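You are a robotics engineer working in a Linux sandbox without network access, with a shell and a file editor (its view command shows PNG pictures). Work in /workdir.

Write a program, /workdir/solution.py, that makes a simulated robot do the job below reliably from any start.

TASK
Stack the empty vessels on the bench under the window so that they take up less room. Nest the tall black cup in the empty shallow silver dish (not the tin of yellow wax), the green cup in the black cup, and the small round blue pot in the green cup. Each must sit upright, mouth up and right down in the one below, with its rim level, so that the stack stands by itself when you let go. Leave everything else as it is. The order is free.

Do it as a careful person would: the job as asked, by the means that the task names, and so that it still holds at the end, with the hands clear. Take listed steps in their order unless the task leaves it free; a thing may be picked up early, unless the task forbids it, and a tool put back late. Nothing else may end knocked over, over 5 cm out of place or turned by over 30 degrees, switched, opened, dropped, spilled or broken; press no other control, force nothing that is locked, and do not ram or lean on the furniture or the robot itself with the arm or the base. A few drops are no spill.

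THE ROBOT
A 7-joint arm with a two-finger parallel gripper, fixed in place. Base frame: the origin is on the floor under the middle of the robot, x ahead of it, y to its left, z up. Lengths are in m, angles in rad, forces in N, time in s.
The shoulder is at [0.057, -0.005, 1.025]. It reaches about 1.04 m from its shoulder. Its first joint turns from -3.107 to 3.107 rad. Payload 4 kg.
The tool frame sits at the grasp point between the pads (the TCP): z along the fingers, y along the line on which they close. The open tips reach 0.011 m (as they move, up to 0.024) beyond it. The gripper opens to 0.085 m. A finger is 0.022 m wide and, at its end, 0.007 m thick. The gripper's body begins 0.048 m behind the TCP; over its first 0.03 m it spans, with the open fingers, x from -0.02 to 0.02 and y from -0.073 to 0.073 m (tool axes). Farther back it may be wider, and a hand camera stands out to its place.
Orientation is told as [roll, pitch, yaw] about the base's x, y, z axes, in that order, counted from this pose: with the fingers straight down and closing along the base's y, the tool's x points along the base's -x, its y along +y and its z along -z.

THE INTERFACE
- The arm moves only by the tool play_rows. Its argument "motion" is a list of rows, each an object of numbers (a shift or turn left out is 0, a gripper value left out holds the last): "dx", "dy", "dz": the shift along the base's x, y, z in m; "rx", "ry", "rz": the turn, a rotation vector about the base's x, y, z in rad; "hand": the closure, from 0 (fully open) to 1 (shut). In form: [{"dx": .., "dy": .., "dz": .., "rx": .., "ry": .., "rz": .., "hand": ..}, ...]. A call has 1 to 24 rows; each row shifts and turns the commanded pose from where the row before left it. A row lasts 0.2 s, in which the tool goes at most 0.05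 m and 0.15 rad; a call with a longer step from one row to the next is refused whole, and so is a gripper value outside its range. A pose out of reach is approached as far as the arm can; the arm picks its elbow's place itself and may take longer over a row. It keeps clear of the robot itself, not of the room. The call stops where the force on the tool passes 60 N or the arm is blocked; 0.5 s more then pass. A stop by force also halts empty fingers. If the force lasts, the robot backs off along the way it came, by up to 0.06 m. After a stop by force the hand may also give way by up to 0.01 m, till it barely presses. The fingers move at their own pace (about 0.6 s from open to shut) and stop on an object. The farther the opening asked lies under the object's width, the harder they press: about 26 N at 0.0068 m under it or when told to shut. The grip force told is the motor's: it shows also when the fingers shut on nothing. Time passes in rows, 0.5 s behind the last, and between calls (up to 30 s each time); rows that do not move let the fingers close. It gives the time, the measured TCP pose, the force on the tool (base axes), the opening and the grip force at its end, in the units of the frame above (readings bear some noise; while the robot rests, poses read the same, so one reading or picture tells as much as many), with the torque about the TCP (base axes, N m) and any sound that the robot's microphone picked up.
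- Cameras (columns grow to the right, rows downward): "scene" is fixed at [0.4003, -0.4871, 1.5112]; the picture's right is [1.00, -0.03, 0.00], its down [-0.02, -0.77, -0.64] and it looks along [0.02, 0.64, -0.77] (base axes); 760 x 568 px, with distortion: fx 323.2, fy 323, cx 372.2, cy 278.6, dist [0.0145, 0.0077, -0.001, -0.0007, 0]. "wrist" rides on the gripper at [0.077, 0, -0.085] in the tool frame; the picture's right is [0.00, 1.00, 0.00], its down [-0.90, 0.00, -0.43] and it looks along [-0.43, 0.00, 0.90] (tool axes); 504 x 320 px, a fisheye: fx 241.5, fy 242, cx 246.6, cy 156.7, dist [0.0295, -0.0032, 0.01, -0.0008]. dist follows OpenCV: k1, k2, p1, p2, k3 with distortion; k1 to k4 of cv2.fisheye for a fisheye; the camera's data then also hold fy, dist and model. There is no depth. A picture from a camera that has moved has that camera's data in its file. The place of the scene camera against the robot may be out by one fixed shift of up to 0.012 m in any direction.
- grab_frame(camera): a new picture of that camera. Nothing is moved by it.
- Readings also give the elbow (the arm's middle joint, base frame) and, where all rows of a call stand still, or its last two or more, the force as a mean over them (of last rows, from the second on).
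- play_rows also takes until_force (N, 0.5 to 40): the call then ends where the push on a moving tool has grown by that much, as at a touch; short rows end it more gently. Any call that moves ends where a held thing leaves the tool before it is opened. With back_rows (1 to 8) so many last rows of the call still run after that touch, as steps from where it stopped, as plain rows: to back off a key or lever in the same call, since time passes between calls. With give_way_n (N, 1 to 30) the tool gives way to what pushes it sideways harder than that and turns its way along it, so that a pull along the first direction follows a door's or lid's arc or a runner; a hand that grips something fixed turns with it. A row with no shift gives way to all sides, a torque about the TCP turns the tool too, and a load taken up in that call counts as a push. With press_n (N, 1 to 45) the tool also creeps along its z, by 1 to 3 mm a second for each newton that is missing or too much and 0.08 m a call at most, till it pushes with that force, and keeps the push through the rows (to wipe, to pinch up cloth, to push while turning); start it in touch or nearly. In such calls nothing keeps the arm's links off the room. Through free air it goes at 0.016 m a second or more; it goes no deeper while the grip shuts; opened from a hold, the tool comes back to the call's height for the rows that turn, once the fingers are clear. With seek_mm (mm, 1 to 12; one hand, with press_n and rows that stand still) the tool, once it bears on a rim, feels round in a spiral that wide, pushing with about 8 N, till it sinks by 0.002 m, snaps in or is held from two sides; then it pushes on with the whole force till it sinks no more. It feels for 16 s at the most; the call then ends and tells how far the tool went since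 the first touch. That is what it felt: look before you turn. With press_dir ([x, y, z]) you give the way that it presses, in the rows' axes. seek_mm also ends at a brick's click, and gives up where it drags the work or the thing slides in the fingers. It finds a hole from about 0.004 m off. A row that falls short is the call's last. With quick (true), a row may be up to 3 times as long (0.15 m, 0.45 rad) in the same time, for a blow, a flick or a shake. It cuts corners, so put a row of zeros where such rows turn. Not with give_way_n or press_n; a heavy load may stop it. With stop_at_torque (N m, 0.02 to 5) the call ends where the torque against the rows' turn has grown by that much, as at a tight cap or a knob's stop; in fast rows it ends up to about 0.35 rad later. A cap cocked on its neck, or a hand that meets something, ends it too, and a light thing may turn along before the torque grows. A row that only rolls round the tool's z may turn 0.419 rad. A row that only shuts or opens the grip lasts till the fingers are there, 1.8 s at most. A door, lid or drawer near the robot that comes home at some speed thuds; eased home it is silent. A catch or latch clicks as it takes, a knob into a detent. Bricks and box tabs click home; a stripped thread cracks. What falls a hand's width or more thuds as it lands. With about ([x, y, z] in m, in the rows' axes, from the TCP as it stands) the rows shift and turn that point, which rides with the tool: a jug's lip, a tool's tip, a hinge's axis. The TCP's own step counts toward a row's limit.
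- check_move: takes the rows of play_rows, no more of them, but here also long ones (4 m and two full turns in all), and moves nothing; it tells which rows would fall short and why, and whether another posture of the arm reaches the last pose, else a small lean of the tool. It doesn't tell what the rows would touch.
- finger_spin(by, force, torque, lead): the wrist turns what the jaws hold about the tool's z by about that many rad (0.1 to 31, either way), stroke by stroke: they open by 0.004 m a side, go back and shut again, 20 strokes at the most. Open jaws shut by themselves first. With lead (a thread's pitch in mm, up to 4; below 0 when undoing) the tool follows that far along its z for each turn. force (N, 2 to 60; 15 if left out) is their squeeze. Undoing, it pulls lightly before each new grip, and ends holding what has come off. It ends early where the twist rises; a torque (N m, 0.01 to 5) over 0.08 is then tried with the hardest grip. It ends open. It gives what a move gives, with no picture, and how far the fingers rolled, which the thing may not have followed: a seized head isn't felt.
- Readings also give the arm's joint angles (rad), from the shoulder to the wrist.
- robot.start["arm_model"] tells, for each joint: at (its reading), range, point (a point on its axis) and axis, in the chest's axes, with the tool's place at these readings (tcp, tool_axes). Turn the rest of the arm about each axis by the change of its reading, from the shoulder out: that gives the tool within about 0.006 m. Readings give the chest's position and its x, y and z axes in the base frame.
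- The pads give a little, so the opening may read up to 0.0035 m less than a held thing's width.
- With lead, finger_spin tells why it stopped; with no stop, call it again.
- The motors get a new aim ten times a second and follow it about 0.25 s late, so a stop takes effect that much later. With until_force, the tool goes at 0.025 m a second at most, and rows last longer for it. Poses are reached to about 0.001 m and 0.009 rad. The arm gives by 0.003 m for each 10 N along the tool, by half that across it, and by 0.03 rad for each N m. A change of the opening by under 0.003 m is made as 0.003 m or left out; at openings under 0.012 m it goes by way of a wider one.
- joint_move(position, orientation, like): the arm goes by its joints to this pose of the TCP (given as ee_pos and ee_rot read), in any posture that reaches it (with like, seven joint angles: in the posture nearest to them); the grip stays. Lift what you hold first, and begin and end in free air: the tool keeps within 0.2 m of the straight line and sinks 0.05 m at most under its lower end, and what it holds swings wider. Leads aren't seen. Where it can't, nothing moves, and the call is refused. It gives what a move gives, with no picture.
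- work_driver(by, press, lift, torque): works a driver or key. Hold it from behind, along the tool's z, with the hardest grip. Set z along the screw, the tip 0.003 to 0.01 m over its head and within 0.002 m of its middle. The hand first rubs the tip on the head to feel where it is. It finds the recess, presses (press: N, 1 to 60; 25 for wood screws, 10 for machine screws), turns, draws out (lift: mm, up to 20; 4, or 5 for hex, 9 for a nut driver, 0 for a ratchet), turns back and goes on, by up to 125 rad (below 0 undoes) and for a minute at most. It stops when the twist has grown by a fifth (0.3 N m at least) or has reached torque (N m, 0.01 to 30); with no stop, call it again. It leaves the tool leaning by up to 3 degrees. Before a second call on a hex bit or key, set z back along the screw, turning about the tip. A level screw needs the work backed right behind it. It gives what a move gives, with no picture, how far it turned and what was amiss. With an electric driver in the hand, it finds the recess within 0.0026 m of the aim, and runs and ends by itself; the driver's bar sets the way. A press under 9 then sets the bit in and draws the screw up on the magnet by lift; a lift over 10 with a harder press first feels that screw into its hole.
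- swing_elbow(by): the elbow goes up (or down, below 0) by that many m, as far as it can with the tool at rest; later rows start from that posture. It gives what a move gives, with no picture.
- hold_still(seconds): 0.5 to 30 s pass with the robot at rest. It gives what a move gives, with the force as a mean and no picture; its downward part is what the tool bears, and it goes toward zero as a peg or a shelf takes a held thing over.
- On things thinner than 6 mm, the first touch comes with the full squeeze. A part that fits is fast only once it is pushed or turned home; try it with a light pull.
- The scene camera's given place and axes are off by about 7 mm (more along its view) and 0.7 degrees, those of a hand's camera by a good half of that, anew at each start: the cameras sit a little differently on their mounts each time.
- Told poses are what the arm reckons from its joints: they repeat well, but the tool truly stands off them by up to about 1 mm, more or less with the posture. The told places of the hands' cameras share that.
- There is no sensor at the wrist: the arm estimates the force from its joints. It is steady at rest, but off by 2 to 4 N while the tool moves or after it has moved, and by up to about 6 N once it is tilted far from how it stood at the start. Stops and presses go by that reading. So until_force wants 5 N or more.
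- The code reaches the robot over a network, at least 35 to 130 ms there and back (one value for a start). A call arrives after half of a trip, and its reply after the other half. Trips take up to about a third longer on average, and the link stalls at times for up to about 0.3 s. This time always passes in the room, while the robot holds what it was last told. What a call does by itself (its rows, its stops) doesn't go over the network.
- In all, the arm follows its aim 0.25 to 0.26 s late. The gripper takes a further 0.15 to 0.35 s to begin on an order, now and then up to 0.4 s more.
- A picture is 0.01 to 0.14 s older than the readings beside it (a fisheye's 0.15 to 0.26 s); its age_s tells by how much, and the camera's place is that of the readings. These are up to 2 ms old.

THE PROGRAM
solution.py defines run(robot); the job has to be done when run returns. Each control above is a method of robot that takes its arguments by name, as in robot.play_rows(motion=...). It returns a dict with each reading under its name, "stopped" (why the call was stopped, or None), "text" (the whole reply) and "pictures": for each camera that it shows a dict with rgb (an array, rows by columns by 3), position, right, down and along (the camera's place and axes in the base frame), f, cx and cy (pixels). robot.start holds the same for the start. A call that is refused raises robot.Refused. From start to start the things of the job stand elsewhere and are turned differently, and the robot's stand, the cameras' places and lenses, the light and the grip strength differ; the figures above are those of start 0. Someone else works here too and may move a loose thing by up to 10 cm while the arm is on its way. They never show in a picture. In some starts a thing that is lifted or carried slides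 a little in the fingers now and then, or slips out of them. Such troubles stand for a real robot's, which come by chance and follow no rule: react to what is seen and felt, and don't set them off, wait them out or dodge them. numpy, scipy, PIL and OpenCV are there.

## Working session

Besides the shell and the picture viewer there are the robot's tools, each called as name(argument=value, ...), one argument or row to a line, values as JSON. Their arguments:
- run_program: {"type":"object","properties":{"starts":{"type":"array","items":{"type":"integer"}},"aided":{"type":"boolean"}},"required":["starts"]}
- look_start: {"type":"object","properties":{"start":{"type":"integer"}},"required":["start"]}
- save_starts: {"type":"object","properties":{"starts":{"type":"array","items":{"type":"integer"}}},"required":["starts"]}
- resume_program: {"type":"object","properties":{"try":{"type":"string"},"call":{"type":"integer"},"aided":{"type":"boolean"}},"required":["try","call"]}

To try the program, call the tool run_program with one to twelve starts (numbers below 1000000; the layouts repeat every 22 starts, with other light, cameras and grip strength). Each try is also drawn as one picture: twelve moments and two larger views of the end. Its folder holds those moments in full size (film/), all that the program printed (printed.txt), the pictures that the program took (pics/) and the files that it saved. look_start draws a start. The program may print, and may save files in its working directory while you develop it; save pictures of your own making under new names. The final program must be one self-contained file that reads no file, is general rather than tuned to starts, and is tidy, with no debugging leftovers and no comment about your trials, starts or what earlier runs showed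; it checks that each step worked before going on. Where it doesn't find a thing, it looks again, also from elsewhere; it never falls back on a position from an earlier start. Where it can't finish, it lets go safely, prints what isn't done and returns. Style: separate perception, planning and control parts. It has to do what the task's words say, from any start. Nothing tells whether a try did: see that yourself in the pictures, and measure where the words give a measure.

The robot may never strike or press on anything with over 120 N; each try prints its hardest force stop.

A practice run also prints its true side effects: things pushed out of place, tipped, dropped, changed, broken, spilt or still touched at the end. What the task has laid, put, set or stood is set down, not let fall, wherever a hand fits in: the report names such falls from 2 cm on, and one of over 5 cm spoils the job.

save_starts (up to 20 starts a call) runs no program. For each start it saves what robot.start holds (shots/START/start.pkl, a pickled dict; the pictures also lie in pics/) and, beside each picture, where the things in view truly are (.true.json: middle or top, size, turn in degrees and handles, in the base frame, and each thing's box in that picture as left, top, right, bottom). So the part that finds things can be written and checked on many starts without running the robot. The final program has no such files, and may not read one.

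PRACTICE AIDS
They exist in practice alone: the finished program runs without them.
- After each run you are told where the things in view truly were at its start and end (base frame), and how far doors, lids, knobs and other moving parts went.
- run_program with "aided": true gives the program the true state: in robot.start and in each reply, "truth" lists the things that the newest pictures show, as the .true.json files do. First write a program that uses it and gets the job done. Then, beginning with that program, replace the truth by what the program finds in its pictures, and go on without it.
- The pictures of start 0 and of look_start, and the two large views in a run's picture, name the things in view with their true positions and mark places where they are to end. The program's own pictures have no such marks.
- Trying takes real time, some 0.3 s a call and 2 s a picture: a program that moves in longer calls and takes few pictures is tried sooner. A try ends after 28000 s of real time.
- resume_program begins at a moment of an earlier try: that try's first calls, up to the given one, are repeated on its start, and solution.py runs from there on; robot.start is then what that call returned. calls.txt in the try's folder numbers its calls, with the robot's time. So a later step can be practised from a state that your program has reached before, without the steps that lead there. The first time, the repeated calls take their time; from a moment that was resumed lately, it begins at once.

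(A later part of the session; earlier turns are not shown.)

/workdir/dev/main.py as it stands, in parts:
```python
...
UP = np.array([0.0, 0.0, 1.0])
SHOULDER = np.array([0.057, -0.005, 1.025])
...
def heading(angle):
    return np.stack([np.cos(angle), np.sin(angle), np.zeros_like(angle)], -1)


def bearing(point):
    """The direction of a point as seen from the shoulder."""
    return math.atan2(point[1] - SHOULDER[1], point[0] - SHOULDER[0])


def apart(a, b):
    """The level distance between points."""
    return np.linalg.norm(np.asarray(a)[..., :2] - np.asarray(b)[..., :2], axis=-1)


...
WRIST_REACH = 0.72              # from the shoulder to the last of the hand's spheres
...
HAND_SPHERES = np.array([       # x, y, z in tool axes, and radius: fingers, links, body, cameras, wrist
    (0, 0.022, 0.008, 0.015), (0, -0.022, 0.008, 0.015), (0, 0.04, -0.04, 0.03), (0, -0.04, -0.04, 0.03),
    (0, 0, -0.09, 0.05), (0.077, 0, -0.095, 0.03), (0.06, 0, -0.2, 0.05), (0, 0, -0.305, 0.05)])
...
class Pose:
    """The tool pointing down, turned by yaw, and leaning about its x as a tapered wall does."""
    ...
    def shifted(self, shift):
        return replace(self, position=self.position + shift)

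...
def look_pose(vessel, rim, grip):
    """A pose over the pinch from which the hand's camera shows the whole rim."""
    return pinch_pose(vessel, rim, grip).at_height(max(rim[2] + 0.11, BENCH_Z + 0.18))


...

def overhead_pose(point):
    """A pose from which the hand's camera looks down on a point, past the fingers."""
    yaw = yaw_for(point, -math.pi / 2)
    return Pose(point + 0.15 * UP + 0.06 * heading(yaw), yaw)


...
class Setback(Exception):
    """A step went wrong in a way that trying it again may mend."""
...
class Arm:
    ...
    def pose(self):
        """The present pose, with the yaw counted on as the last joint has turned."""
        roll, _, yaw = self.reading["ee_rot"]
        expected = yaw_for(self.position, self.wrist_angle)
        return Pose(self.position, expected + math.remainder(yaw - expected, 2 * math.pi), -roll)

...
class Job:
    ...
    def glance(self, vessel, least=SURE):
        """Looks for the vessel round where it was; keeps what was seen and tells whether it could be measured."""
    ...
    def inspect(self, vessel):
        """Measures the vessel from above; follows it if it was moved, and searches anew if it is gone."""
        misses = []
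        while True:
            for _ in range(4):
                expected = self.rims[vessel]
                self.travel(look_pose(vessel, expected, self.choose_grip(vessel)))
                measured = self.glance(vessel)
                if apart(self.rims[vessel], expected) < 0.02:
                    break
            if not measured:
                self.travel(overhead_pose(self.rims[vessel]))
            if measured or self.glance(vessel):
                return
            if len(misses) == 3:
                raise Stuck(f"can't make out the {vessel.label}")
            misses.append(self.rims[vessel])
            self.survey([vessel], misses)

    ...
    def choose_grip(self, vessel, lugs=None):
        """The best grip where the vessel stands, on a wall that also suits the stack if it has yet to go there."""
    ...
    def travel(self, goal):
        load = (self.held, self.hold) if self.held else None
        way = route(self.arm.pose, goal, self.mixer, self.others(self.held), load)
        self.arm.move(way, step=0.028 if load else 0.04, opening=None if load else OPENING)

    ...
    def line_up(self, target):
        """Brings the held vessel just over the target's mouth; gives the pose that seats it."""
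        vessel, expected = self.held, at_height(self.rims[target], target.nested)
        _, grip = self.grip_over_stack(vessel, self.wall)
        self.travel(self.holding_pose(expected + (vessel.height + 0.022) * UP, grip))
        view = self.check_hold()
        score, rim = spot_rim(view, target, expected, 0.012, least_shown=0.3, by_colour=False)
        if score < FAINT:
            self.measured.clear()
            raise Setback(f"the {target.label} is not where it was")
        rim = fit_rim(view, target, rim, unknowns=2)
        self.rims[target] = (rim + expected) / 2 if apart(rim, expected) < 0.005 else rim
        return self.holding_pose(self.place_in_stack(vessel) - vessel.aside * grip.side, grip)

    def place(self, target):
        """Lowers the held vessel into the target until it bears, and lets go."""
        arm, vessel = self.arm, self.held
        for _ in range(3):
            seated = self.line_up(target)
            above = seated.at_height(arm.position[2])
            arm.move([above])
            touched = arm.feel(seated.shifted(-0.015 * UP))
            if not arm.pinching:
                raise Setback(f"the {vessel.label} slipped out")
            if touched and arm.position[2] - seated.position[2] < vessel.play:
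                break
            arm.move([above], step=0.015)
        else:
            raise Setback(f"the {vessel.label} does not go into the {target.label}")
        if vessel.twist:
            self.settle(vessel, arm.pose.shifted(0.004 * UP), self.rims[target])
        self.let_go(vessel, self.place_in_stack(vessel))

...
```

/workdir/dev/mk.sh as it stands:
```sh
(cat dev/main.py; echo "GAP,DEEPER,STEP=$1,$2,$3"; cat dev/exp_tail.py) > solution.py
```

```bash
cd /workdir && cat dev/wrap.py && cat dev/ev.sh && cat dev/exp8.py && ls runs/035_start59 && cut -c1-170 runs/035_start59/printed.txt | tail -n 70
```

```text
# ---- development logging
import pickle as _pk, time as _tm
_run = run
_EV = []
_NM = {'mixing cup': BLACK, 'hard oil dish': DISH, 'plaster cup': GREEN, 'back box': BLUE}
class _Spy:
    def __init__(s, r): s.r = r; s.start = r.start; s.Refused = r.Refused; s.truth = {}; s.last = r.start; s.pics = []; s.note(r.start)
    def note(s, rep):
        t = rep.get('truth') or []
        for x in (t.get('things', []) if isinstance(t, dict) else t): s.truth[x['name']] = x
        if 'ee_pos' in rep: s.last = rep
        return rep
    def __getattr__(s, n):
        def f(**k):
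            rep = s.note(getattr(s.r, n)(**k)); l = s.last
            if n == 'grab_frame':
                import sys
                fr = sys._getframe(1); names = []
                while fr: names.append(fr.f_code.co_name); fr = fr.f_back
                tag = [x for x in names if x not in ('picture', 'view', 'g', 'f')][:2]
                s.pics.append(dict(tag=' '.join(tag), cam=k['camera'], pic=rep['pictures'][k['camera']], p=np.array(l['ee_pos']), rot=l['ee_rot'], gap=l['finger_gap'], truth=dict(s.truth)))
                _EV.append(f"  pic {len(s.pics)-1} {tag}")
            else:
                _EV.append(f"  {n} t={l['clock']} p={l['ee_pos']} r={l['ee_rot']} gap={l['finger_gap']} gf={l['grasp_force']} F={l['wrist_force']} q={l['joint angles']} {(l['stopped'] or '')[:70]}")
            return rep
        return f
def _tr(v):
    for n, w in _NM.items():
        if w is v and n in _S.truth:
            t = _S.truth[n]; return np.array([*t['centre'][:2], t['centre'][2] + v.height / 2]), t['tilt']
    return None, None
def _log(name):
    f0 = globals()[name]
    def g(view, v, *a, **k):
        r = f0(view, v, *a, **k); t, tilt = _tr(v)
        c = r[1] if name == 'spot_rim' else r
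        e = '' if t is None else f" err={np.round(1000 * (c - t), 1)} tilt={tilt}"
        _EV.append(f"    {name} {v.colour} {np.round(c, 4)} {(r[0] if name == 'spot_rim' else 0):.2f} {a[1:]}{k}{e}")
        return r
    globals()[name] = g
_log('spot_rim'); _log('fit_rim')
def _meth(name):
    f0 = getattr(Job, name)
    def g(self, *a, **k):
        global _J
        _J = self
        _EV.append(f"{name} {[x.colour for x in a if isinstance(x, Vessel)]} truth " + ' '.join(f"{v.colour}{np.round(_tr(v)[0], 3)}/{_tr(v)[1]}" for v in VESSELS if _tr(v)[0] is not None))
        r = f0(self, *a, **k)
        if name == 'survey': _EV.append('  -> ' + ' '.join(f"{v.colour}{np.round(x, 3)}" for v, x in self.rims.items()))
        return r
    setattr(Job, name, g)
for _n in ('survey', 'inspect', 'pick', 'place', 'let_go', 'recover', 'settle', 'work_down', 'stand_up'): _meth(_n)
def run(robot):
    global _S
    _S = _Spy(robot)
    try: _run(_S)
    finally:
        open('events.txt', 'w').write('\n'.join(_EV) + '\n')
        _pk.dump(_S.pics, open('log.pkl', 'wb')); np.save('mixer.npy', _J.mixer.outside)
        print('t', _S.last['clock'], 'pics', len(_S.pics))
grep -v "^  pic" runs/$1/events.txt | sed 's/F=.*q=\[.*\]//; s/{.*}//; s/(0.[0-9]*,)//; s/  */ /g' | cut -c1-${2:-150}

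_travel = Job.travel
_done = set()
_rng = []
def _drop(self, goal):
    v = self.held
    if not _rng: _rng.append(np.random.default_rng(int(abs(sum(_S.start['joint angles'])) * 1e4) + SEED))
    if v and v not in _done and v in WHICH:
        _done.add(v)
        d = _rng[0].uniform(*WHICH[v])
        way = route(self.arm.pose, goal, self.mixer, self.others(v), (v, self.hold))
        tgt = self.rims[self.stack[-1]]
        k = next(i for i, p in enumerate(way) if apart(p.position + p.axes @ self.hold, tgt) < d)
        self.arm.move(way[:k + 1], step=0.028)
        d = apart(self.held_rim, tgt)
        self.arm.grip(0.014); self.arm.wait(1.2); self.arm.grip(0.0); self.arm.picture('wrist')
        print(f"DROP {v.colour} d={d:.3f} ->", ' '.join(f"{w.colour}{np.round(_tr(w)[0] - at_height(tgt, 0.9 + w.height / 2), 3)}/{_tr(w)[1]}" for w in VESSELS[:VESSELS.index(v) + 1]))
        raise Setback("test")
    return _travel(self, goal)
Job.travel = _drop
calls.txt
events.txt
film
film.png
log.pkl
mixer.npy
pics
printed.txt
solution.py
DROP green d=0.033 -> silver[-0.006 -0.002  0.018]/0 black[-0.006 -0.005  0.059]/0 green[-0.016 -0.047  0.159]/0
Trying again: test.
Trying again: the arm fell short.
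Trying again: the arm fell short.
Trying again: the arm fell short.
Trying again: the arm fell short.
Trying again: the arm fell short.
Trying again: the arm fell short.
Trying again: the arm fell short.
Trying again: the arm fell short.
Trying again: the arm fell short.
Trying again: the arm fell short.
Trying again: the arm fell short.
Trying again: the arm fell short.
Trying again: the arm fell short.
Trying again: the arm fell short.
Trying again: the arm fell short.
Trying again: the arm fell short.
Stopping: too many setbacks.
Done: the black cup in the silver dish.
Not done: the green cup in the black cup.
Not done: the blue pot in the green cup.
t 246.3 pics 49
```

```bash
cd /workdir && grep -v "^  pic" runs/035_start59/events.txt | sed 's/{.*}//; s/(0.[0-9]*,)//; s/  */ /g; s/gf=[0-9.]*//' | awk '/^recover/{c++} c>=1 && c<=3' | cut -c1-230 | head -60
```

```text
recover [] truth silver[0.464 0. 0.936]/0 black[ 0.464 -0.003 1.014]/0 green[ 0.454 -0.045 1.104]/0 blue[ 0.472 -0.473 0.946]/0
let_go ['green'] truth silver[0.464 0. 0.936]/0 black[ 0.464 -0.003 1.014]/0 green[ 0.454 -0.045 1.104]/0 blue[ 0.472 -0.473 0.946]/0
 play_rows t=69.2 p=[0.4678, -0.0862, 1.1365] r=[0.101, -0.005, 0.277] gap=0.0148  F=[2.0, -2.1, 0.4] q=[0.337, 0.354, 0.948, 1.264, -0.36, 1.733, -2.32] 
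 play_rows t=70.2 p=[0.468, -0.0867, 1.1666] r=[0.103, 0.004, 0.276] gap=0.0148  F=[3.0, -1.8, -0.4] q=[0.304, 0.367, 0.946, 1.147, -0.372, 1.841, -2.332] 
 hold_still t=71.8 p=[0.4679, -0.0867, 1.1664] r=[0.105, 0.004, 0.278] gap=0.0148  F=[3.0, -1.8, -0.3] q=[0.302, 0.367, 0.946, 1.147, -0.372, 1.843, -2.33] 
inspect ['green'] truth silver[0.464 0. 0.936]/0 black[ 0.464 -0.003 1.014]/0 green[ 0.454 -0.045 1.104]/0 blue[ 0.472 -0.473 0.946]/0
 play_rows t=73.4 p=[0.4734, -0.0766, 1.1005] r=[0.099, 0.0, 0.279] gap=0.03  F=[3.8, -0.5, -0.9] q=[0.368, 0.367, 0.932, 1.363, -0.361, 1.625, -2.327] 
 spot_rim green [ 0.4819 -0.0327 0.99 ] 0.62 err=[ 15.9 30.3 -90. ] tilt=33
 fit_rim green [ 0.4823 -0.0308 0.9896] 0.00 () err=[ 16.3 32.2 -90.4] tilt=33
 spot_rim green [ 0.4823 -0.0328 0.9896] 0.62 err=[ 16.3 30.2 -90.4] tilt=33
 play_rows t=74.5 p=[0.4959, -0.0809, 1.0991] r=[0.101, 0.001, 0.281] gap=0.03  F=[3.5, -1.7, 0.8] q=[0.314, 0.431, 0.918, 1.285, -0.405, 1.66, -2.314] 
 spot_rim green [ 0.4879 -0.0347 0.99 ] 0.54 err=[ 2.9 28.3 -86. ] tilt=39
 fit_rim green [ 0.4871 -0.0422 1.0084] 0.00 () err=[ 2.1 20.8 -67.6] tilt=39
 spot_rim green [ 0.4891 -0.0402 1.0084] 0.62 err=[ 4.1 22.8 -67.6] tilt=39
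 play_rows t=77.4 p=[0.4923, 0.0253, 1.1409] r=[0.0, 0.0, 1.501] gap=0.03  F=[3.4, 0.8, -3.0] q=[0.496, 0.312, 0.66, 1.23, -0.192, 1.658, -1.517] 
 spot_rim green [ 0.5339 -0.0647 0.99 ] 0.64 err=[ 13.9 -17.7 -15. ] tilt=30
 fit_rim green [ 0.5355 -0.069 1.0108] 0.00 () err=[ 15.5 -22. 5.8] tilt=30
 spot_rim green [ 0.5335 -0.067 1.0108] 0.54 err=[ 13.5 -20. 5.8] tilt=30
survey [] truth silver[0.457 0.037 0.936]/0 black[0.456 0.041 1.014]/0 green[ 0.52 -0.047 1.005]/30 blue[ 0.472 -0.473 0.946]/0
 play_rows t=81.0 p=[0.2903, -0.2105, 1.1402] r=[-0.005, 0.0, 0.897] gap=0.03  F=[1.7, -0.9, 1.9] q=[0.206, -0.052, 0.911, 1.588, 0.04, 1.58, -1.539] 
 play_rows t=83.0 p=[0.2871, -0.2107, 1.2203] r=[0.002, -0.002, 0.845] gap=0.03  F=[3.9, -2.2, 0.0] q=[0.171, -0.009, 0.929, 1.306, 0.005, 1.843, -1.538] 
 play_rows t=84.0 p=[0.3086, -0.1863, 1.22] r=[0.0, 0.0, 0.948] gap=0.03  F=[0.8, -3.8, -1.8] q=[0.218, -0.003, 0.874, 1.304, 0.003, 1.841, -1.536] 
 joint_move t=87.3 p=[0.3087, -0.1866, 1.2197] r=[0.002, 0.0, 0.951] gap=0.03  F=[1.4, -2.4, -0.8] q=[0.216, -0.002, 0.874, 1.302, 0.002, 1.841, -1.532] 
 play_rows t=89.0 p=[0.2492, -0.2479, 1.2197] r=[-0.004, -0.002, 0.709] gap=0.03  F=[1.8, -0.3, 0.3] q=[0.07, -0.009, 1.002, 1.307, 0.005, 1.836, -1.499] 
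 play_rows t=89.9 p=[0.25, -0.2475, 1.2199] r=[0.0, 0.002, 0.668] gap=0.03  F=[2.4, 0.1, -0.1] q=[0.07, -0.003, 0.998, 1.304, 0.007, 1.841, -1.543] 
 play_rows t=91.4 p=[0.3207, -0.1691, 1.2207] r=[0.003, 0.002, 1.016] gap=0.03  F=[3.4, -0.1, -0.4] q=[0.223, 0.002, 0.817, 1.297, 0.0, 1.847, -1.534] 
 play_rows t=93.0 p=[0.359, -0.0699, 1.2197] r=[-0.002, 0.0, 1.354] gap=0.03  F=[3.2, -0.8, -1.0] q=[0.387, -0.01, 0.618, 1.309, 0.007, 1.838, -1.555] 
 play_rows t=94.5 p=[0.3642, 0.0339, 1.22] r=[0.0, 0.002, 1.702] gap=0.03  F=[3.1, -1.4, -1.5] q=[0.539, -0.005, 0.431, 1.306, 0.003, 1.84, -1.548] 
 play_rows t=95.9 p=[0.3328, 0.1362, 1.2201] r=[0.001, 0.0, 2.044] gap=0.03  F=[3.5, -0.5, 0.0] q=[0.698, 0.0, 0.241, 1.3, 0.0, 1.843, -1.555] 
 play_rows t=97.3 p=[0.2702, 0.2205, 1.2199] r=[0.0, -0.002, 2.383] gap=0.03  F=[3.4, -1.7, -1.3] q=[0.859, 0.002, 0.056, 1.299, -0.002, 1.84, -1.562] 
 play_rows t=98.7 p=[0.1818, 0.278, 1.2204] r=[-0.003, 0.0, 2.728] gap=0.03  F=[3.4, -2.1, 1.1] q=[1.023, 0.003, -0.131, 1.297, 0.002, 1.838, -1.567] 
 play_rows t=103.1 p=[0.0787, 0.3045, 1.2194] r=[0.007, 0.0, 3.072] gap=0.03  F=[3.8, -1.0, -0.8] q=[0.288, 0.195, -1.51, 1.267, 0.202, 1.864, -1.808] 
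stand_up ['green'] truth silver[0.457 0.037 0.936]/0 black[0.456 0.041 1.014]/0 green[ 0.517 -0.047 1.005]/30 blue[ 0.472 -0.473 0.946]/0
 play_rows t=110.1 p=[0.5328, 0.0189, 1.0971] r=[0.0, -0.002, 1.491] gap=0.03  F=[3.1, -1.2, -0.1] q=[-0.574, 0.675, -1.306, 1.182, 0.654, 1.716, -2.203] 
 spot_rim green [ 0.527 -0.0532 0.99 ] 0.82 err=[ 10. -6.2 -15. ] tilt=30
 -> blue[ 0.472 -0.464 0.945] green[ 0.57 -0.412 0.99 ] silver[0.458 0.006 0.936] black[0.47 0.002 1.014]
 play_rows t=113.5 p=[0.5203, -0.4214, 1.1006] r=[-0.106, 0.0, 1.772] gap=0.03  F=[2.2, -1.5, 1.1] q=[-0.981, 0.962, -1.276, 0.429, 0.97, 1.925, -0.873] 
 spot_rim green [ 0.612 -0.476 0.99 ] 0.54 err=[ 95. -429. -15.] tilt=30
 fit_rim green [ 0.6213 -0.4717 0.97 ] 0.00 () err=[ 104.3 -424.7 -35. ] tilt=30
 spot_rim green [ 0.6193 -0.4697 0.97 ] 0.51 err=[ 102.3 -422.7 -35. ] tilt=30
 play_rows t=116.9 p=[0.5592, -0.4303, 1.0991] r=[-0.104, 0.0, 0.86] gap=0.03  F=[1.5, -0.2, 0.6] q=[-0.74, 1.018, -0.979, 0.086, 0.944, 1.97, -1.618] 
 spot_rim green [ 0.608 -0.456 0.99 ] 0.44 err=[ 91. -409. -15.] tilt=30
 fit_rim green [ 0.6248 -0.4485 0.9756] 0.00 () err=[ 107.8 -401.5 -29.4] tilt=30
 spot_rim green [ 0.6248 -0.4525 0.9756] 0.41 err=[ 107.8 -405.5 -29.4] tilt=30
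 play_rows t=119.1 p=[0.5673, -0.4208, 1.0992] r=[-0.105, -0.002, 0.862] gap=0.03  F=[3.6, -0.9, -0.9] q=[-0.721, 1.019, -1.033, 0.086, 0.997, 1.972, -1.639] 
 spot_rim green [ 0.612 -0.454 0.99 ] 0.46 err=[ 95. -407. -15.] tilt=30
 fit_rim green [ 0.625 -0.4462 0.9788] 0.00 () err=[ 108. -399.2 -26.2] tilt=30
 spot_rim green [ 0.625 -0.4502 0.9788] 0.42 err=[ 108. -403.2 -26.2] tilt=30
 play_rows t=123.4 p=[0.573, -0.3614, 1.0991] r=[-0.007, 0.003, 0.883] gap=0.03  F=[2.1, 0.0, 0.5] q=[-0.642, 1.005, -0.819, 0.096, 0.782, 2.063, -1.693] 
recover [] truth silver[0.457 0.037 0.936]/0 black[0.456 0.041 1.014]/0 green[ 0.517 -0.047 1.005]/30 blue[ 0.472 -0.473 0.946]/0
 play_rows t=124.2 p=[0.5729, -0.3613, 1.0992] r=[-0.007, 0.003, 0.883] gap=0.03  F=[2.1, 0.0, 0.5] q=[-0.642, 1.005, -0.819, 0.096, 0.782, 2.063, -1.693] 
 play_rows t=125.0 p=[0.5729, -0.3614, 1.0991] r=[-0.007, 0.003, 0.883] gap=0.03  F=[2.1, 0.1, 0.5] q=[-0.644, 1.005, -0.819, 0.096, 0.782, 2.063, -1.693] 
inspect ['green'] truth silver[0.457 0.037 0.936]/0 black[0.456 0.041 1.014]/0 green[ 0.517 -0.047 1.005]/30 blue[ 0.472 -0.473 0.946]/0
 play_rows t=127.2 p=[0.5709, -0.4171, 1.0992] r=[-0.103, -0.005, 0.864] gap=0.03  F=[1.8, 0.1, -0.5] q=[-0.689, 1.03, -0.784, 0.019, 0.773, 1.995, -1.606] 
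 spot_rim green [ 0.612 -0.454 0.99 ] 0.46 err=[ 95. -407. -15.] tilt=30
 fit_rim green [ 0.6248 -0.4458 0.9796] 0.00 () err=[ 107.8 -398.8 -25.4] tilt=30
 spot_rim green [ 0.6248 -0.4498 0.9796] 0.45 err=[ 107.8 -402.8 -25.4] tilt=30
 play_rows t=131.0 p=[0.5734, -0.3606, 1.0993] r=[-0.014, 0.002, 0.886] gap=0.03  F=[1.3, 0.7, -0.7] q=[-0.667, 0.983, -0.812, 0.164, 0.747, 2.03, -1.719] 
recover [] truth silver[0.457 0.037 0.936]/0 black[0.456 0.041 1.014]/0 green[ 0.517 -0.047 1.005]/30 blue[ 0.472 -0.473 0.946]/0
 play_rows t=131.8 p=[0.5734, -0.3606, 1.0994] r=[-0.014, 0.002, 0.886] gap=0.03  F=[1.4, 0.7, -0.8] q=[-0.667, 0.983, -0.812, 0.164, 0.747, 2.028, -1.721] 
```

```bash
cd /workdir && for d in runs/034_* runs/035_*; do echo $d; grep -B1 "joint_move" $d/events.txt | grep -v "^--" | sed 's/gap=.*q=/q=/; s/  */ /g' | cut -c1-190; grep -c -i "refus" $d/calls.txt; done 2>/dev/null | head -70; grep -n -i "joint_move" runs/035_start59/calls.txt | cut -c1-400
```

```text
runs/034_start1001
0
runs/034_start1003
0
runs/035_start1003
 pic 5 ['sweep', 'survey']
 joint_move t=16.8 p=[0.2998, 0.1875, 1.2213] r=[0.0, 0.0, 2.244] q=[0.187, 0.019, -0.482, 1.279, 0.009, 1.847, -1.564] 
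0
runs/035_start58
0
runs/035_start59
 pic 5 ['sweep', 'survey']
 joint_move t=20.2 p=[0.3351, 0.1329, 1.2207] r=[0.0, -0.002, 2.03] q=[0.913, -0.007, 0.468, 1.306, 0.002, 1.843, -1.557] 
 pic 21 ['sweep', 'survey']
 joint_move t=87.3 p=[0.3087, -0.1866, 1.2197] r=[0.002, 0.0, 0.951] q=[0.216, -0.002, 0.874, 1.302, 0.002, 1.841, -1.532] 
0
runs/035_start60
 pic 88 ['sweep', 'survey']
 joint_move t=368.3 p=[0.3664, -0.0243, 1.2202] r=[-0.005, -0.003, 1.506] q=[-0.494, 0.019, -0.415, 1.281, 0.003, 1.836, -1.555] 
 pic 101 ['sweep', 'survey']
 joint_move t=402.5 p=[0.3657, -0.0257, 1.219] r=[-0.002, 0.001, 1.504] q=[-0.593, 0.023, -0.52, 1.283, 0.014, 1.836, -1.562] 
0
runs/035_start61
 pic 32 ['sweep', 'survey']
 joint_move t=132.3 p=[0.3542, -0.0917, 1.22] r=[-0.002, -0.002, 1.292] q=[0.223, -0.003, 0.532, 1.304, 0.0, 1.84, -1.539] 
0
runs/035_start99
 pic 6 ['sweep', 'survey']
 joint_move t=25.4 p=[0.2544, 0.2345, 1.2193] r=[0.007, 0.009, 2.456] q=[1.264, -0.002, 0.384, 1.304, 0.009, 1.847, -1.564] 
 pic 21 ['sweep', 'survey']
 joint_move t=94.7 p=[0.3099, -0.1844, 1.2205] r=[0.005, 0.011, 0.949] q=[-0.269, 0.014, 0.37, 1.286, 0.005, 1.848, -1.552] 
 pic 35 ['sweep', 'survey']
 joint_move t=137.0 p=[0.3079, -0.1877, 1.2207] r=[-0.002, 0.005, 0.941] q=[-0.841, 0.024, -0.201, 1.274, 0.01, 1.841, -1.559] 
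 pic 49 ['sweep', 'survey']
 joint_move t=173.4 p=[0.3069, -0.1868, 1.2207] r=[0.0, 0.003, 0.941] q=[-0.834, 0.021, -0.192, 1.278, 0.007, 1.843, -1.557] 
0
14:14 20.2 s joint_move
63:63 87.3 s joint_move
```

```bash
cd /workdir && cp dev/main.py dev/main_v3.py && python3 - <<'EOF'
import re
p='dev/main.py'; s=open(p).read()
def rep(a,b):
    global s
    assert s.count(a)==1,(s.count(a),a)
    s=s.replace(a,b)
rep('''def overhead_pose(point):''','''def within_reach(pose):
    """The pose, drawn in towards the shoulder as far as the arm needs."""
    wrist = pose.position + pose.axes @ HAND_SPHERES[-1, :3]
    excess = apart(wrist, SHOULDER) - math.sqrt(WRIST_REACH ** 2 - (wrist[2] - SHOULDER[2]) ** 2)
    return pose.shifted(-max(excess, 0) * heading(bearing(wrist)))


def overhead_pose(point):''')
rep('''    return Pose(point + 0.15 * UP + 0.06 * heading(yaw), yaw)
''','''    return within_reach(Pose(point + 0.15 * UP + 0.06 * heading(yaw), yaw))
''')
rep('''                self.travel(look_pose(vessel, expected, self.choose_grip(vessel)))
                measured = self.glance(vessel)
                if apart(self.rims[vessel], expected) < 0.02:
''','''                self.travel(within_reach(look_pose(vessel, expected, self.choose_grip(vessel))))
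                measured = self.glance(vessel)
                if np.linalg.norm(self.rims[vessel] - expected) < 0.02:
''')
rep('''        else:
            raise Setback(f"the {vessel.label} does not go into the {target.label}")
''','''        else:
            self.measured.clear()
            raise Setback(f"the {vessel.label} does not go into the {target.label}")
''')
open(p,'w').write(s)
EOF
cp dev/main.py solution.py; python3 -c "import ast;ast.parse(open('solution.py').read())"; ls runs | tail -3
```

```text
035_start60
035_start61
035_start99
```

run_program(
  starts=[2000,2001,2002,2003,2004,2005,2006,2007,2008,2009,2010,2011],
)

```text
start 2000: the program ran to its end; ended at 116 s after 80 calls; force stops 0; side effects: none; picture: runs/036_start2000/film.png
truly, at the start (base frame, m): mixing cup middle [0.107, 0.576, 0.955], turned -70.0 degrees; hard oil dish middle [0.269, 0.392, 0.918], turned -90.0 degrees; plaster cup middle [0.457, 0.332, 0.945], turned -113.0 degrees; back box middle [0.6, 0.141, 0.923], turned 172.0 degrees
truly, at the end (base frame, m): mixing cup middle [0.27, 0.392, 0.959], turned -38.0 degrees; hard oil dish middle [0.269, 0.393, 0.918], turned -90.0 degrees; plaster cup middle [0.27, 0.392, 0.969], turned -89.0 degrees; back box middle [0.271, 0.394, 0.951], turned -145.0 degrees; oil brush middle [0.587, 0.389, 0.908], turned -41.0 degrees; mixer paddle middle [0.269, 0.693, 1.172], turned to 0.0 degrees (shut 0.0, open 360.0)
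truly, parts that move: mixer paddle turns from 0 (shut) to 360 (open) degrees: 0 at the start, 0 to 0 on the way, 0 at the end; filler mixer speed dial turns from 0 (shut) to 150 (open) degrees: 0 at the start, 0 to 0 on the way, 0 at the end; filler mixer head slides from 0 (shut) to 170 (open) mm: 0 at the start, 0 to 0 on the way, 0 at the end; paint shaker stop button slides from 0 (shut) to 3 (open) mm: -0 at the start, -0 to -0 on the way, -0 at the end; glass cleaner spray trigger turns from 0 (shut) to 20 (open) degrees: -0 at the start, -0 to -0 on the way, -0 at the end
Done: the black cup in the silver dish.
Done: the green cup in the black cup.
Done: the blue pot in the green cup.

start 2001: the program ran to its end; ended at 118 s after 79 calls; force stops 0; side effects: none; picture: runs/036_start2001/film.png
truly, at the start (base frame, m): mixing cup middle [0.146, 0.495, 0.955], turned 107.0 degrees; hard oil dish middle [0.372, 0.354, 0.918], turned -124.0 degrees; plaster cup middle [0.446, 0.214, 0.945], turned 92.0 degrees; back box middle [0.646, -0.003, 0.923], turned 123.0 degrees; mixer paddle middle [0.339, 0.622, 1.172], turned to 0.0 degrees (shut 0.0, open 360.0); filler mixer head middle [0.36, 0.643, 1.394], slid to 0.0 (shut 0.0, open 0.17)
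truly, at the end (base frame, m): mixing cup middle [0.37, 0.352, 0.959], turned 98.0 degrees; hard oil dish middle [0.371, 0.354, 0.918], turned -123.0 degrees; plaster cup middle [0.37, 0.352, 0.969], turned 124.0 degrees; back box middle [0.368, 0.353, 0.951], turned 112.0 degrees; mixer paddle middle [0.339, 0.622, 1.172], turned to 0.0 degrees (shut 0.0, open 360.0); oil brush middle [0.658, 0.318, 0.908], turned -41.0 degrees
truly, parts that move: mixer paddle turns from 0 (shut) to 360 (open) degrees: 0 at the start, 0 to 0 on the way, 0 at the end; filler mixer head slides from 0 (shut) to 170 (open) mm: 0 at the start, 0 to 0 on the way, 0 at the end; filler mixer speed dial turns from 0 (shut) to 150 (open) degrees: 0 at the start, 0 to 0 on the way, 0 at the end; paint shaker stop button slides from 0 (shut) to 3 (open) mm: -0 at the start, -0 to -0 on the way, -0 at the end; paint shaker timer dial turns from 0 (shut) to 120 (open) degrees: 0 at the start, 0 to 0 on the way, 0 at the end
Done: the black cup in the silver dish.
Done: the green cup in the black cup.
Done: the blue pot in the green cup.

start 2002: the program ran to its end; ended at 110 s after 78 calls; force stops 0; side effects: none; picture: runs/036_start2002/film.png
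truly, at the start (base frame, m): mixing cup middle [0.403, 0.228, 0.955], turned -121.0 degrees; hard oil dish middle [0.527, -0.022, 0.918], turned 0.0 degrees; plaster cup middle [0.412, -0.215, 0.945], turned -74.0 degrees; back box middle [0.375, -0.348, 0.923], turned -123.0 degrees; mixer paddle middle [0.63, 0.2, 1.172], turned to 0.0 degrees (shut 0.0, open 360.0); filler mixer head middle [0.659, 0.2, 1.394], slid to 0.0 (shut 0.0, open 0.17); filler mixer speed dial middle [0.72, 0.122, 0.98], turned to 0.0 degrees (shut 0.0, open 150.0)
truly, at the end (base frame, m): mixing cup middle [0.527, -0.018, 0.959], turned -131.0 degrees; hard oil dish middle [0.526, -0.019, 0.918], turned 0.0 degrees; plaster cup middle [0.527, -0.019, 0.969], turned -29.0 degrees; back box middle [0.528, -0.016, 0.951], turned -112.0 degrees; mixer paddle middle [0.63, 0.2, 1.172], turned to 0.0 degrees (shut 0.0, open 360.0); oil brush middle [0.64, -0.24, 0.908], turned -86.0 degrees; filler mixer speed dial middle [0.72, 0.122, 0.98], turned to 0.0 degrees (shut 0.0, open 150.0)
truly, parts that move: mixer paddle turns from 0 (shut) to 360 (open) degrees: 0 at the start, 0 to 0 on the way, 0 at the end; filler mixer head slides from 0 (shut) to 170 (open) mm: 0 at the start, 0 to 0 on the way, 0 at the end; filler mixer speed dial turns from 0 (shut) to 150 (open) degrees: 0 at the start, 0 to 0 on the way, 0 at the end
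Done: the black cup in the silver dish.
Done: the green cup in the black cup.
Done: the blue pot in the green cup.

start 2003: the program ran to its end; ended at 125 s after 93 calls; force stops 0; side effects: none; picture: runs/036_start2003/film.png
truly, at the start (base frame, m): mixing cup middle [0.31, 0.424, 0.955], turned -114.0 degrees; hard oil dish middle [0.247, 0.279, 0.918], turned -46.0 degrees; plaster cup middle [0.433, 0.127, 0.945], turned -121.0 degrees; back box middle [0.585, -0.018, 0.923], turned -47.0 degrees; mixer paddle middle [0.198, 0.622, 1.172], turned to 0.0 degrees (shut 0.0, open 360.0); filler mixer head middle [0.219, 0.643, 1.394], slid to 0.0 (shut 0.0, open 0.17); filler mixer speed dial middle [0.317, 0.631, 0.98], turned to 0.0 degrees (shut 0.0, open 150.0); oil brush middle [0.516, 0.318, 0.908], turned -41.0 degrees
truly, at the end (base frame, m): mixing cup middle [0.246, 0.28, 0.959], turned -111.0 degrees; hard oil dish middle [0.247, 0.279, 0.918], turned -46.0 degrees; plaster cup middle [0.247, 0.28, 0.969], turned -60.0 degrees; back box middle [0.245, 0.281, 0.951], turned 10.0 degrees; oil brush middle [0.516, 0.318, 0.908], turned -41.0 degrees; mixer paddle middle [0.198, 0.622, 1.172], turned to 0.0 degrees (shut 0.0, open 360.0); filler mixer speed dial middle [0.317, 0.631, 0.98], turned to 0.0 degrees (shut 0.0, open 150.0)
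truly, parts that move: mixer paddle turns from 0 (shut) to 360 (open) degrees: 0 at the start, 0 to 0 on the way, 0 at the end; filler mixer head slides from 0 (shut) to 170 (open) mm: 0 at the start, 0 to 0 on the way, 0 at the end; filler mixer speed dial turns from 0 (shut) to 150 (open) degrees: 0 at the start, 0 to 0 on the way, 0 at the end
Trying again: the blue pot slid to the finger tips.
Done: the black cup in the silver dish.
Done: the green cup in the black cup.
Done: the blue pot in the green cup.

start 2004: the program ran to its end; ended at 160 s after 134 calls; force stops 0; side effects: none; picture: runs/036_start2004/film.png
truly, at the start (base frame, m): mixing cup middle [0.359, 0.295, 0.955], turned 42.0 degrees; hard oil dish middle [0.467, 0.404, 0.918], turned -31.0 degrees; plaster cup middle [0.67, 0.116, 0.945], turned 40.0 degrees; back box middle [0.689, -0.028, 0.923], turned 105.0 degrees; mixer paddle middle [0.339, 0.622, 1.172], turned to 0.0 degrees (shut 0.0, open 360.0); filler mixer head middle [0.36, 0.643, 1.394], slid to 0.0 (shut 0.0, open 0.17)
truly, at the end (base frame, m): mixing cup middle [0.473, 0.408, 0.959], turned 94.0 degrees; hard oil dish middle [0.473, 0.411, 0.918], turned -33.0 degrees; plaster cup middle [0.473, 0.408, 0.969], turned 68.0 degrees; back box middle [0.475, 0.411, 0.951], turned 160.0 degrees; oil brush middle [0.658, 0.318, 0.908], turned -41.0 degrees
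truly, parts that move: mixer paddle turns from 0 (shut) to 360 (open) degrees: 0 at the start, 0 to 0 on the way, 0 at the end; filler mixer head slides from 0 (shut) to 170 (open) mm: 0 at the start, 0 to 0 on the way, 0 at the end; filler mixer speed dial turns from 0 (shut) to 150 (open) degrees: 0 at the start, 0 to 0 on the way, 0 at the end; glass cleaner spray trigger turns from 0 (shut) to 20 (open) degrees: -0 at the start, -0 to -0 on the way, -0 at the end
Trying again: stopped in row 4: the held thing left the tool; the commanded pose is now the measured one.
Trying again: the black cup slipped out.
Trying again: the black cup is not where it was.
Trying again: the black cup is not where it was.
Trying again: stopped in row 5: the held thing left the tool; the commanded pose is now the measured one.
Done: the black cup in the silver dish.
Done: the green cup in the black cup.
Done: the blue pot in the green cup.

start 2005: the program ran to its end; ended at 96 s after 73 calls; force stops 0; side effects: none; picture: runs/036_start2005/film.png
truly, at the start (base frame, m): mixing cup middle [0.421, 0.371, 0.955], turned 135.0 degrees; hard oil dish middle [0.384, 0.112, 0.918], turned 8.0 degrees; plaster cup middle [0.432, -0.053, 0.945], turned -73.0 degrees; back box middle [0.379, -0.276, 0.923], turned -153.0 degrees; oil brush middle [0.64, -0.14, 0.908], turned -86.0 degrees
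truly, at the end (base frame, m): mixing cup middle [0.384, 0.111, 0.959], turned 162.0 degrees; hard oil dish middle [0.384, 0.112, 0.918], turned 8.0 degrees; plaster cup middle [0.384, 0.111, 0.969], turned -44.0 degrees; back box middle [0.381, 0.11, 0.951], turned -111.0 degrees; mixer paddle middle [0.63, 0.3, 1.172], turned to 0.0 degrees (shut 0.0, open 360.0); oil brush middle [0.64, -0.14, 0.908], turned -86.0 degrees; filler mixer speed dial middle [0.72, 0.222, 0.98], turned to 0.0 degrees (shut 0.0, open 150.0)
truly, parts that move: mixer paddle turns from 0 (shut) to 360 (open) degrees: 0 at the start, 0 to 0 on the way, 0 at the end; filler mixer head slides from 0 (shut) to 170 (open) mm: 0 at the start, 0 to 0 on the way, 0 at the end; filler mixer speed dial turns from 0 (shut) to 150 (open) degrees: 0 at the start, 0 to 0 on the way, 0 at the end; paint shaker stop button slides from 0 (shut) to 3 (open) mm: -0 at the start, -0 to -0 on the way, -0 at the end; paint shaker timer dial turns from 0 (shut) to 120 (open) degrees: 0 at the start, 0 to 0 on the way, 0 at the end; paint shaker start button slides from 0 (shut) to 3 (open) mm: -0 at the start, -0 to -0 on the way, -0 at the end
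Done: the black cup in the silver dish.
Done: the green cup in the black cup.
Done: the blue pot in the green cup.

start 2006: the program ran to its end; ended at 109 s after 77 calls; force stops 0; side effects: none; picture: runs/036_start2006/film.png
truly, at the start (base frame, m): mixing cup middle [0.061, 0.641, 0.955], turned 131.0 degrees; hard oil dish middle [0.354, 0.329, 0.918], turned 165.0 degrees; plaster cup middle [0.503, 0.243, 0.945], turned -47.0 degrees; back box middle [0.576, 0.071, 0.923], turned 60.0 degrees; mixer paddle middle [0.339, 0.622, 1.172], turned to 0.0 degrees (shut 0.0, open 360.0); oil brush middle [0.658, 0.318, 0.908], turned -41.0 degrees
truly, at the end (base frame, m): mixing cup middle [0.355, 0.327, 0.959], turned 140.0 degrees; hard oil dish middle [0.354, 0.329, 0.918], turned 165.0 degrees; plaster cup middle [0.355, 0.327, 0.969], turned -14.0 degrees; back box middle [0.353, 0.327, 0.951], turned 111.0 degrees; mixer paddle middle [0.339, 0.622, 1.172], turned to 0.0 degrees (shut 0.0, open 360.0); oil brush middle [0.658, 0.318, 0.908], turned -41.0 degrees
truly, parts that move: mixer paddle turns from 0 (shut) to 360 (open) degrees: 0 at the start, 0 to 0 on the way, 0 at the end; filler mixer head slides from 0 (shut) to 170 (open) mm: 0 at the start, 0 to 0 on the way, 0 at the end; filler mixer speed dial turns from 0 (shut) to 150 (open) degrees: 0 at the start, 0 to 0 on the way, 0 at the end; paint shaker timer dial turns from 0 (shut) to 120 (open) degrees: 0 at the start, 0 to 0 on the way, 0 at the end; paint shaker stop button slides from 0 (shut) to 3 (open) mm: -0 at the start, -0 to -0 on the way, -0 at the end; paint shaker start button slides from 0 (shut) to 3 (open) mm: -0 at the start, -0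 to -0 on the way, -0 at the end
Done: the black cup in the silver dish.
Done: the green cup in the black cup.
Done: the blue pot in the green cup.

start 2007: the program ran to its end; ended at 93 s after 72 calls; force stops 0; side effects: none; picture: runs/036_start2007/film.png
truly, at the start (base frame, m): mixing cup middle [0.406, 0.197, 0.955], turned -31.0 degrees; hard oil dish middle [0.611, 0.111, 0.918], turned -6.0 degrees; plaster cup middle [0.475, -0.105, 0.945], turned 24.0 degrees; back box middle [0.438, -0.387, 0.923], turned -19.0 degrees; oil brush middle [0.64, -0.14, 0.908], turned -86.0 degrees
truly, at the end (base frame, m): mixing cup middle [0.609, 0.111, 0.959], turned -56.0 degrees; hard oil dish middle [0.611, 0.111, 0.918], turned -6.0 degrees; plaster cup middle [0.609, 0.111, 0.969], turned 47.0 degrees; back box middle [0.61, 0.116, 0.951], turned 53.0 degrees; oil brush middle [0.64, -0.14, 0.908], turned -86.0 degrees; mixer paddle middle [0.63, 0.3, 1.172], turned to 0.0 degrees (shut 0.0, open 360.0); filler mixer speed dial middle [0.72, 0.222, 0.98], turned to 0.0 degrees (shut 0.0, open 150.0)
truly, parts that move: mixer paddle turns from 0 (shut) to 360 (open) degrees: 0 at the start, 0 to 0 on the way, 0 at the end; filler mixer head slides from 0 (shut) to 170 (open) mm: 0 at the start, 0 to 0 on the way, 0 at the end; filler mixer speed dial turns from 0 (shut) to 150 (open) degrees: 0 at the start, 0 to 0 on the way, 0 at the end; glass cleaner spray trigger turns from 0 (shut) to 20 (open) degrees: -0 at the start, -0 to -0 on the way, -0 at the end
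Done: the black cup in the silver dish.
Done: the green cup in the black cup.
Done: the blue pot in the green cup.

start 2008: the program ran to its end; ended at 130 s after 97 calls; force stops 0; side effects: none; picture: runs/036_start2008/film.png
truly, at the start (base frame, m): mixing cup middle [0.295, 0.394, 0.955], turned -36.0 degrees; hard oil dish middle [0.439, 0.467, 0.918], turned 98.0 degrees; plaster cup middle [0.407, 0.277, 0.945], turned -135.0 degrees; back box middle [0.63, 0.097, 0.923], turned 129.0 degrees; mixer paddle middle [0.269, 0.622, 1.172], turned to 0.0 degrees (shut 0.0, open 360.0); filler mixer head middle [0.289, 0.643, 1.394], slid to 0.0 (shut 0.0, open 0.17)
truly, at the end (base frame, m): mixing cup middle [0.44, 0.466, 0.959], turned -46.0 degrees; hard oil dish middle [0.439, 0.467, 0.918], turned 98.0 degrees; plaster cup middle [0.44, 0.466, 0.969], turned -123.0 degrees; back box middle [0.437, 0.467, 0.951], turned 117.0 degrees; oil brush middle [0.587, 0.318, 0.908], turned -41.0 degrees; mixer paddle middle [0.269, 0.622, 1.172], turned to 0.0 degrees (shut 0.0, open 360.0); filler mixer speed dial middle [0.387, 0.631, 0.98], turned to 0.0 degrees (shut 0.0, open 150.0)
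truly, parts that move: mixer paddle turns from 0 (shut) to 360 (open) degrees: 0 at the start, 0 to 0 on the way, 0 at the end; filler mixer head slides from 0 (shut) to 170 (open) mm: 0 at the start, 0 to 0 on the way, 0 at the end; filler mixer speed dial turns from 0 (shut) to 150 (open) degrees: 0 at the start, 0 to 0 on the way, 0 at the end; glass cleaner spray trigger turns from 0 (shut) to 20 (open) degrees: -0 at the start, -0 to -0 on the way, -0 at the end
Trying again: the fingers missed the blue pot.
Trying again: stopped in row 7: the held thing left the tool; the commanded pose is now the measured one.
Done: the black cup in the silver dish.
Done: the green cup in the black cup.
Done: the blue pot in the green cup.

start 2009: the program ran to its end; ended at 148 s after 118 calls; force stops 0; side effects: none; picture: runs/036_start2009/film.png
truly, at the start (base frame, m): mixing cup middle [0.375, 0.405, 0.955], turned 110.0 degrees; hard oil dish middle [0.371, 0.023, 0.918], turned -172.0 degrees; plaster cup middle [0.343, -0.259, 0.945], turned 110.0 degrees; back box middle [0.39, -0.418, 0.923], turned -94.0 degrees; oil brush middle [0.59, -0.19, 0.908], turned -86.0 degrees; mixer paddle middle [0.58, 0.25, 1.172], turned to 0.0 degrees (shut 0.0, open 360.0)
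truly, at the end (base frame, m): mixing cup middle [0.378, 0.024, 0.959], turned -47.0 degrees; hard oil dish middle [0.376, 0.027, 0.918], turned -176.0 degrees; plaster cup middle [0.378, 0.025, 0.969], turned 159.0 degrees; back box middle [0.376, 0.029, 0.951], turned -130.0 degrees; mixer paddle middle [0.58, 0.25, 1.172], turned to 0.0 degrees (shut 0.0, open 360.0); oil brush middle [0.59, -0.19, 0.908], turned -86.0 degrees; filler mixer speed dial middle [0.67, 0.172, 0.98], turned to 0.0 degrees (shut 0.0, open 150.0); open wax tin middle [0.75, -0.09, 0.914], turned -90.0 degrees
truly, parts that move: mixer paddle turns from 0 (shut) to 360 (open) degrees: 0 at the start, 0 to 0 on the way, 0 at the end; filler mixer speed dial turns from 0 (shut) to 150 (open) degrees: 0 at the start, 0 to 0 on the way, 0 at the end; paint shaker timer dial turns from 0 (shut) to 120 (open) degrees: 0 at the start, 0 to 0 on the way, 0 at the end; paint shaker stop button slides from 0 (shut) to 3 (open) mm: -0 at the start, -0 to -0 on the way, -0 at the end; paint shaker start button slides from 0 (shut) to 3 (open) mm: -0 at the start, -0 to -0 on the way, -0 at the end; paint shaker door turns from 0 (shut) to 110 (open) degrees: 0 at the start, 0 to 0 on the way, 0 at the end; glass cleaner spray trigger turns from 0 (shut) to 20 (open) degrees: -0 at the start, -0 to -0 on the way, -0 at the end
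Trying again: stopped in row 9: the held thing left the tool; the commanded pose is now the measured one.
Trying again: stopped in row 8: the held thing left the tool; the commanded pose is now the measured one.
Done: the black cup in the silver dish.
Done: the green cup in the black cup.
Done: the blue pot in the green cup.

start 2010: the program ran to its end; ended at 97 s after 71 calls; force stops 0; side effects: none; picture: runs/036_start2010/film.png
truly, at the start (base frame, m): mixing cup middle [0.403, 0.197, 0.955], turned 100.0 degrees; hard oil dish middle [0.565, 0.023, 0.918], turned 96.0 degrees; plaster cup middle [0.483, -0.12, 0.945], turned -7.0 degrees; back box middle [0.474, -0.308, 0.923], turned -129.0 degrees; oil brush middle [0.64, -0.19, 0.908], turned -86.0 degrees
truly, at the end (base frame, m): mixing cup middle [0.563, 0.022, 0.959], turned 86.0 degrees; hard oil dish middle [0.565, 0.023, 0.918], turned 96.0 degrees; plaster cup middle [0.563, 0.022, 0.969], turned 9.0 degrees; back box middle [0.563, 0.025, 0.951], turned -113.0 degrees; oil brush middle [0.64, -0.19, 0.908], turned -86.0 degrees; mixer paddle middle [0.63, 0.25, 1.172], turned to 0.0 degrees (shut 0.0, open 360.0); filler mixer speed dial middle [0.72, 0.172, 0.98], turned to 0.0 degrees (shut 0.0, open 150.0)
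truly, parts that move: mixer paddle turns from 0 (shut) to 360 (open) degrees: 0 at the start, 0 to 0 on the way, 0 at the end; filler mixer head slides from 0 (shut) to 170 (open) mm: 0 at the start, 0 to 0 on the way, 0 at the end; filler mixer speed dial turns from 0 (shut) to 150 (open) degrees: 0 at the start, 0 to 0 on the way, 0 at the end; glass cleaner spray trigger turns from 0 (shut) to 20 (open) degrees: -0 at the start, -0 to -0 on the way, -0 at the end
Done: the black cup in the silver dish.
Done: the green cup in the black cup.
Done: the blue pot in the green cup.

start 2011: the program ran to its end; ended at 128 s after 101 calls; force stops 0; side effects: none; picture: runs/036_start2011/film.png
truly, at the start (base frame, m): mixing cup middle [0.487, 0.433, 0.955], turned -52.0 degrees; hard oil dish middle [0.356, 0.108, 0.918], turned 17.0 degrees; plaster cup middle [0.463, -0.099, 0.945], turned 175.0 degrees; back box middle [0.357, -0.343, 0.923], turned 62.0 degrees; oil brush middle [0.59, -0.19, 0.908], turned -86.0 degrees; wax sponge middle [0.59, -0.41, 0.916]
truly, at the end (base frame, m): mixing cup middle [0.358, 0.106, 0.959], turned 11.0 degrees; hard oil dish middle [0.357, 0.108, 0.918], turned 17.0 degrees; plaster cup middle [0.358, 0.106, 0.969], turned -169.0 degrees; back box middle [0.354, 0.107, 0.951], turned 73.0 degrees; mixer paddle middle [0.58, 0.25, 1.172], turned to 0.0 degrees (shut 0.0, open 360.0); filler mixer speed dial middle [0.67, 0.172, 0.98], turned to 0.0 degrees (shut 0.0, open 150.0); oil brush middle [0.59, -0.19, 0.908], turned -86.0 degrees; filler mixer head middle [0.609, 0.25, 1.394], slid to 0.0 (shut 0.0, open 0.17)
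truly, parts that move: mixer paddle turns from 0 (shut) to 360 (open) degrees: 0 at the start, 0 to 0 on the way, 0 at the end; filler mixer head slides from 0 (shut) to 170 (open) mm: 0 at the start, 0 to 0 on the way, 0 at the end; filler mixer speed dial turns from 0 (shut) to 150 (open) degrees: 0 at the start, 0 to 0 on the way, 0 at the end; paint shaker timer dial turns from 0 (shut) to 120 (open) degrees: 0 at the start, 0 to 0 on the way, 0 at the end; paint shaker stop button slides from 0 (shut) to 3 (open) mm: -0 at the start, -0 to -0 on the way, -0 at the end; paint shaker start button slides from 0 (shut) to 3 (open) mm: -0 at the start, -0 to -0 on the way, -0 at the end; paint shaker door turns from 0 (shut) to 110 (open) degrees: 0 at the start, 0 to 0 on the way, 0 at the end; glass cleaner spray trigger turns from 0 (shut) to 20 (open) degrees: -0 at the start, -0 to -0 on the way, -0 at the end
Trying again: the fingers missed the black cup.
Trying again: the green cup hangs askew.
Done: the black cup in the silver dish.
Done: the green cup in the black cup.
Done: the blue pot in the green cup.
```

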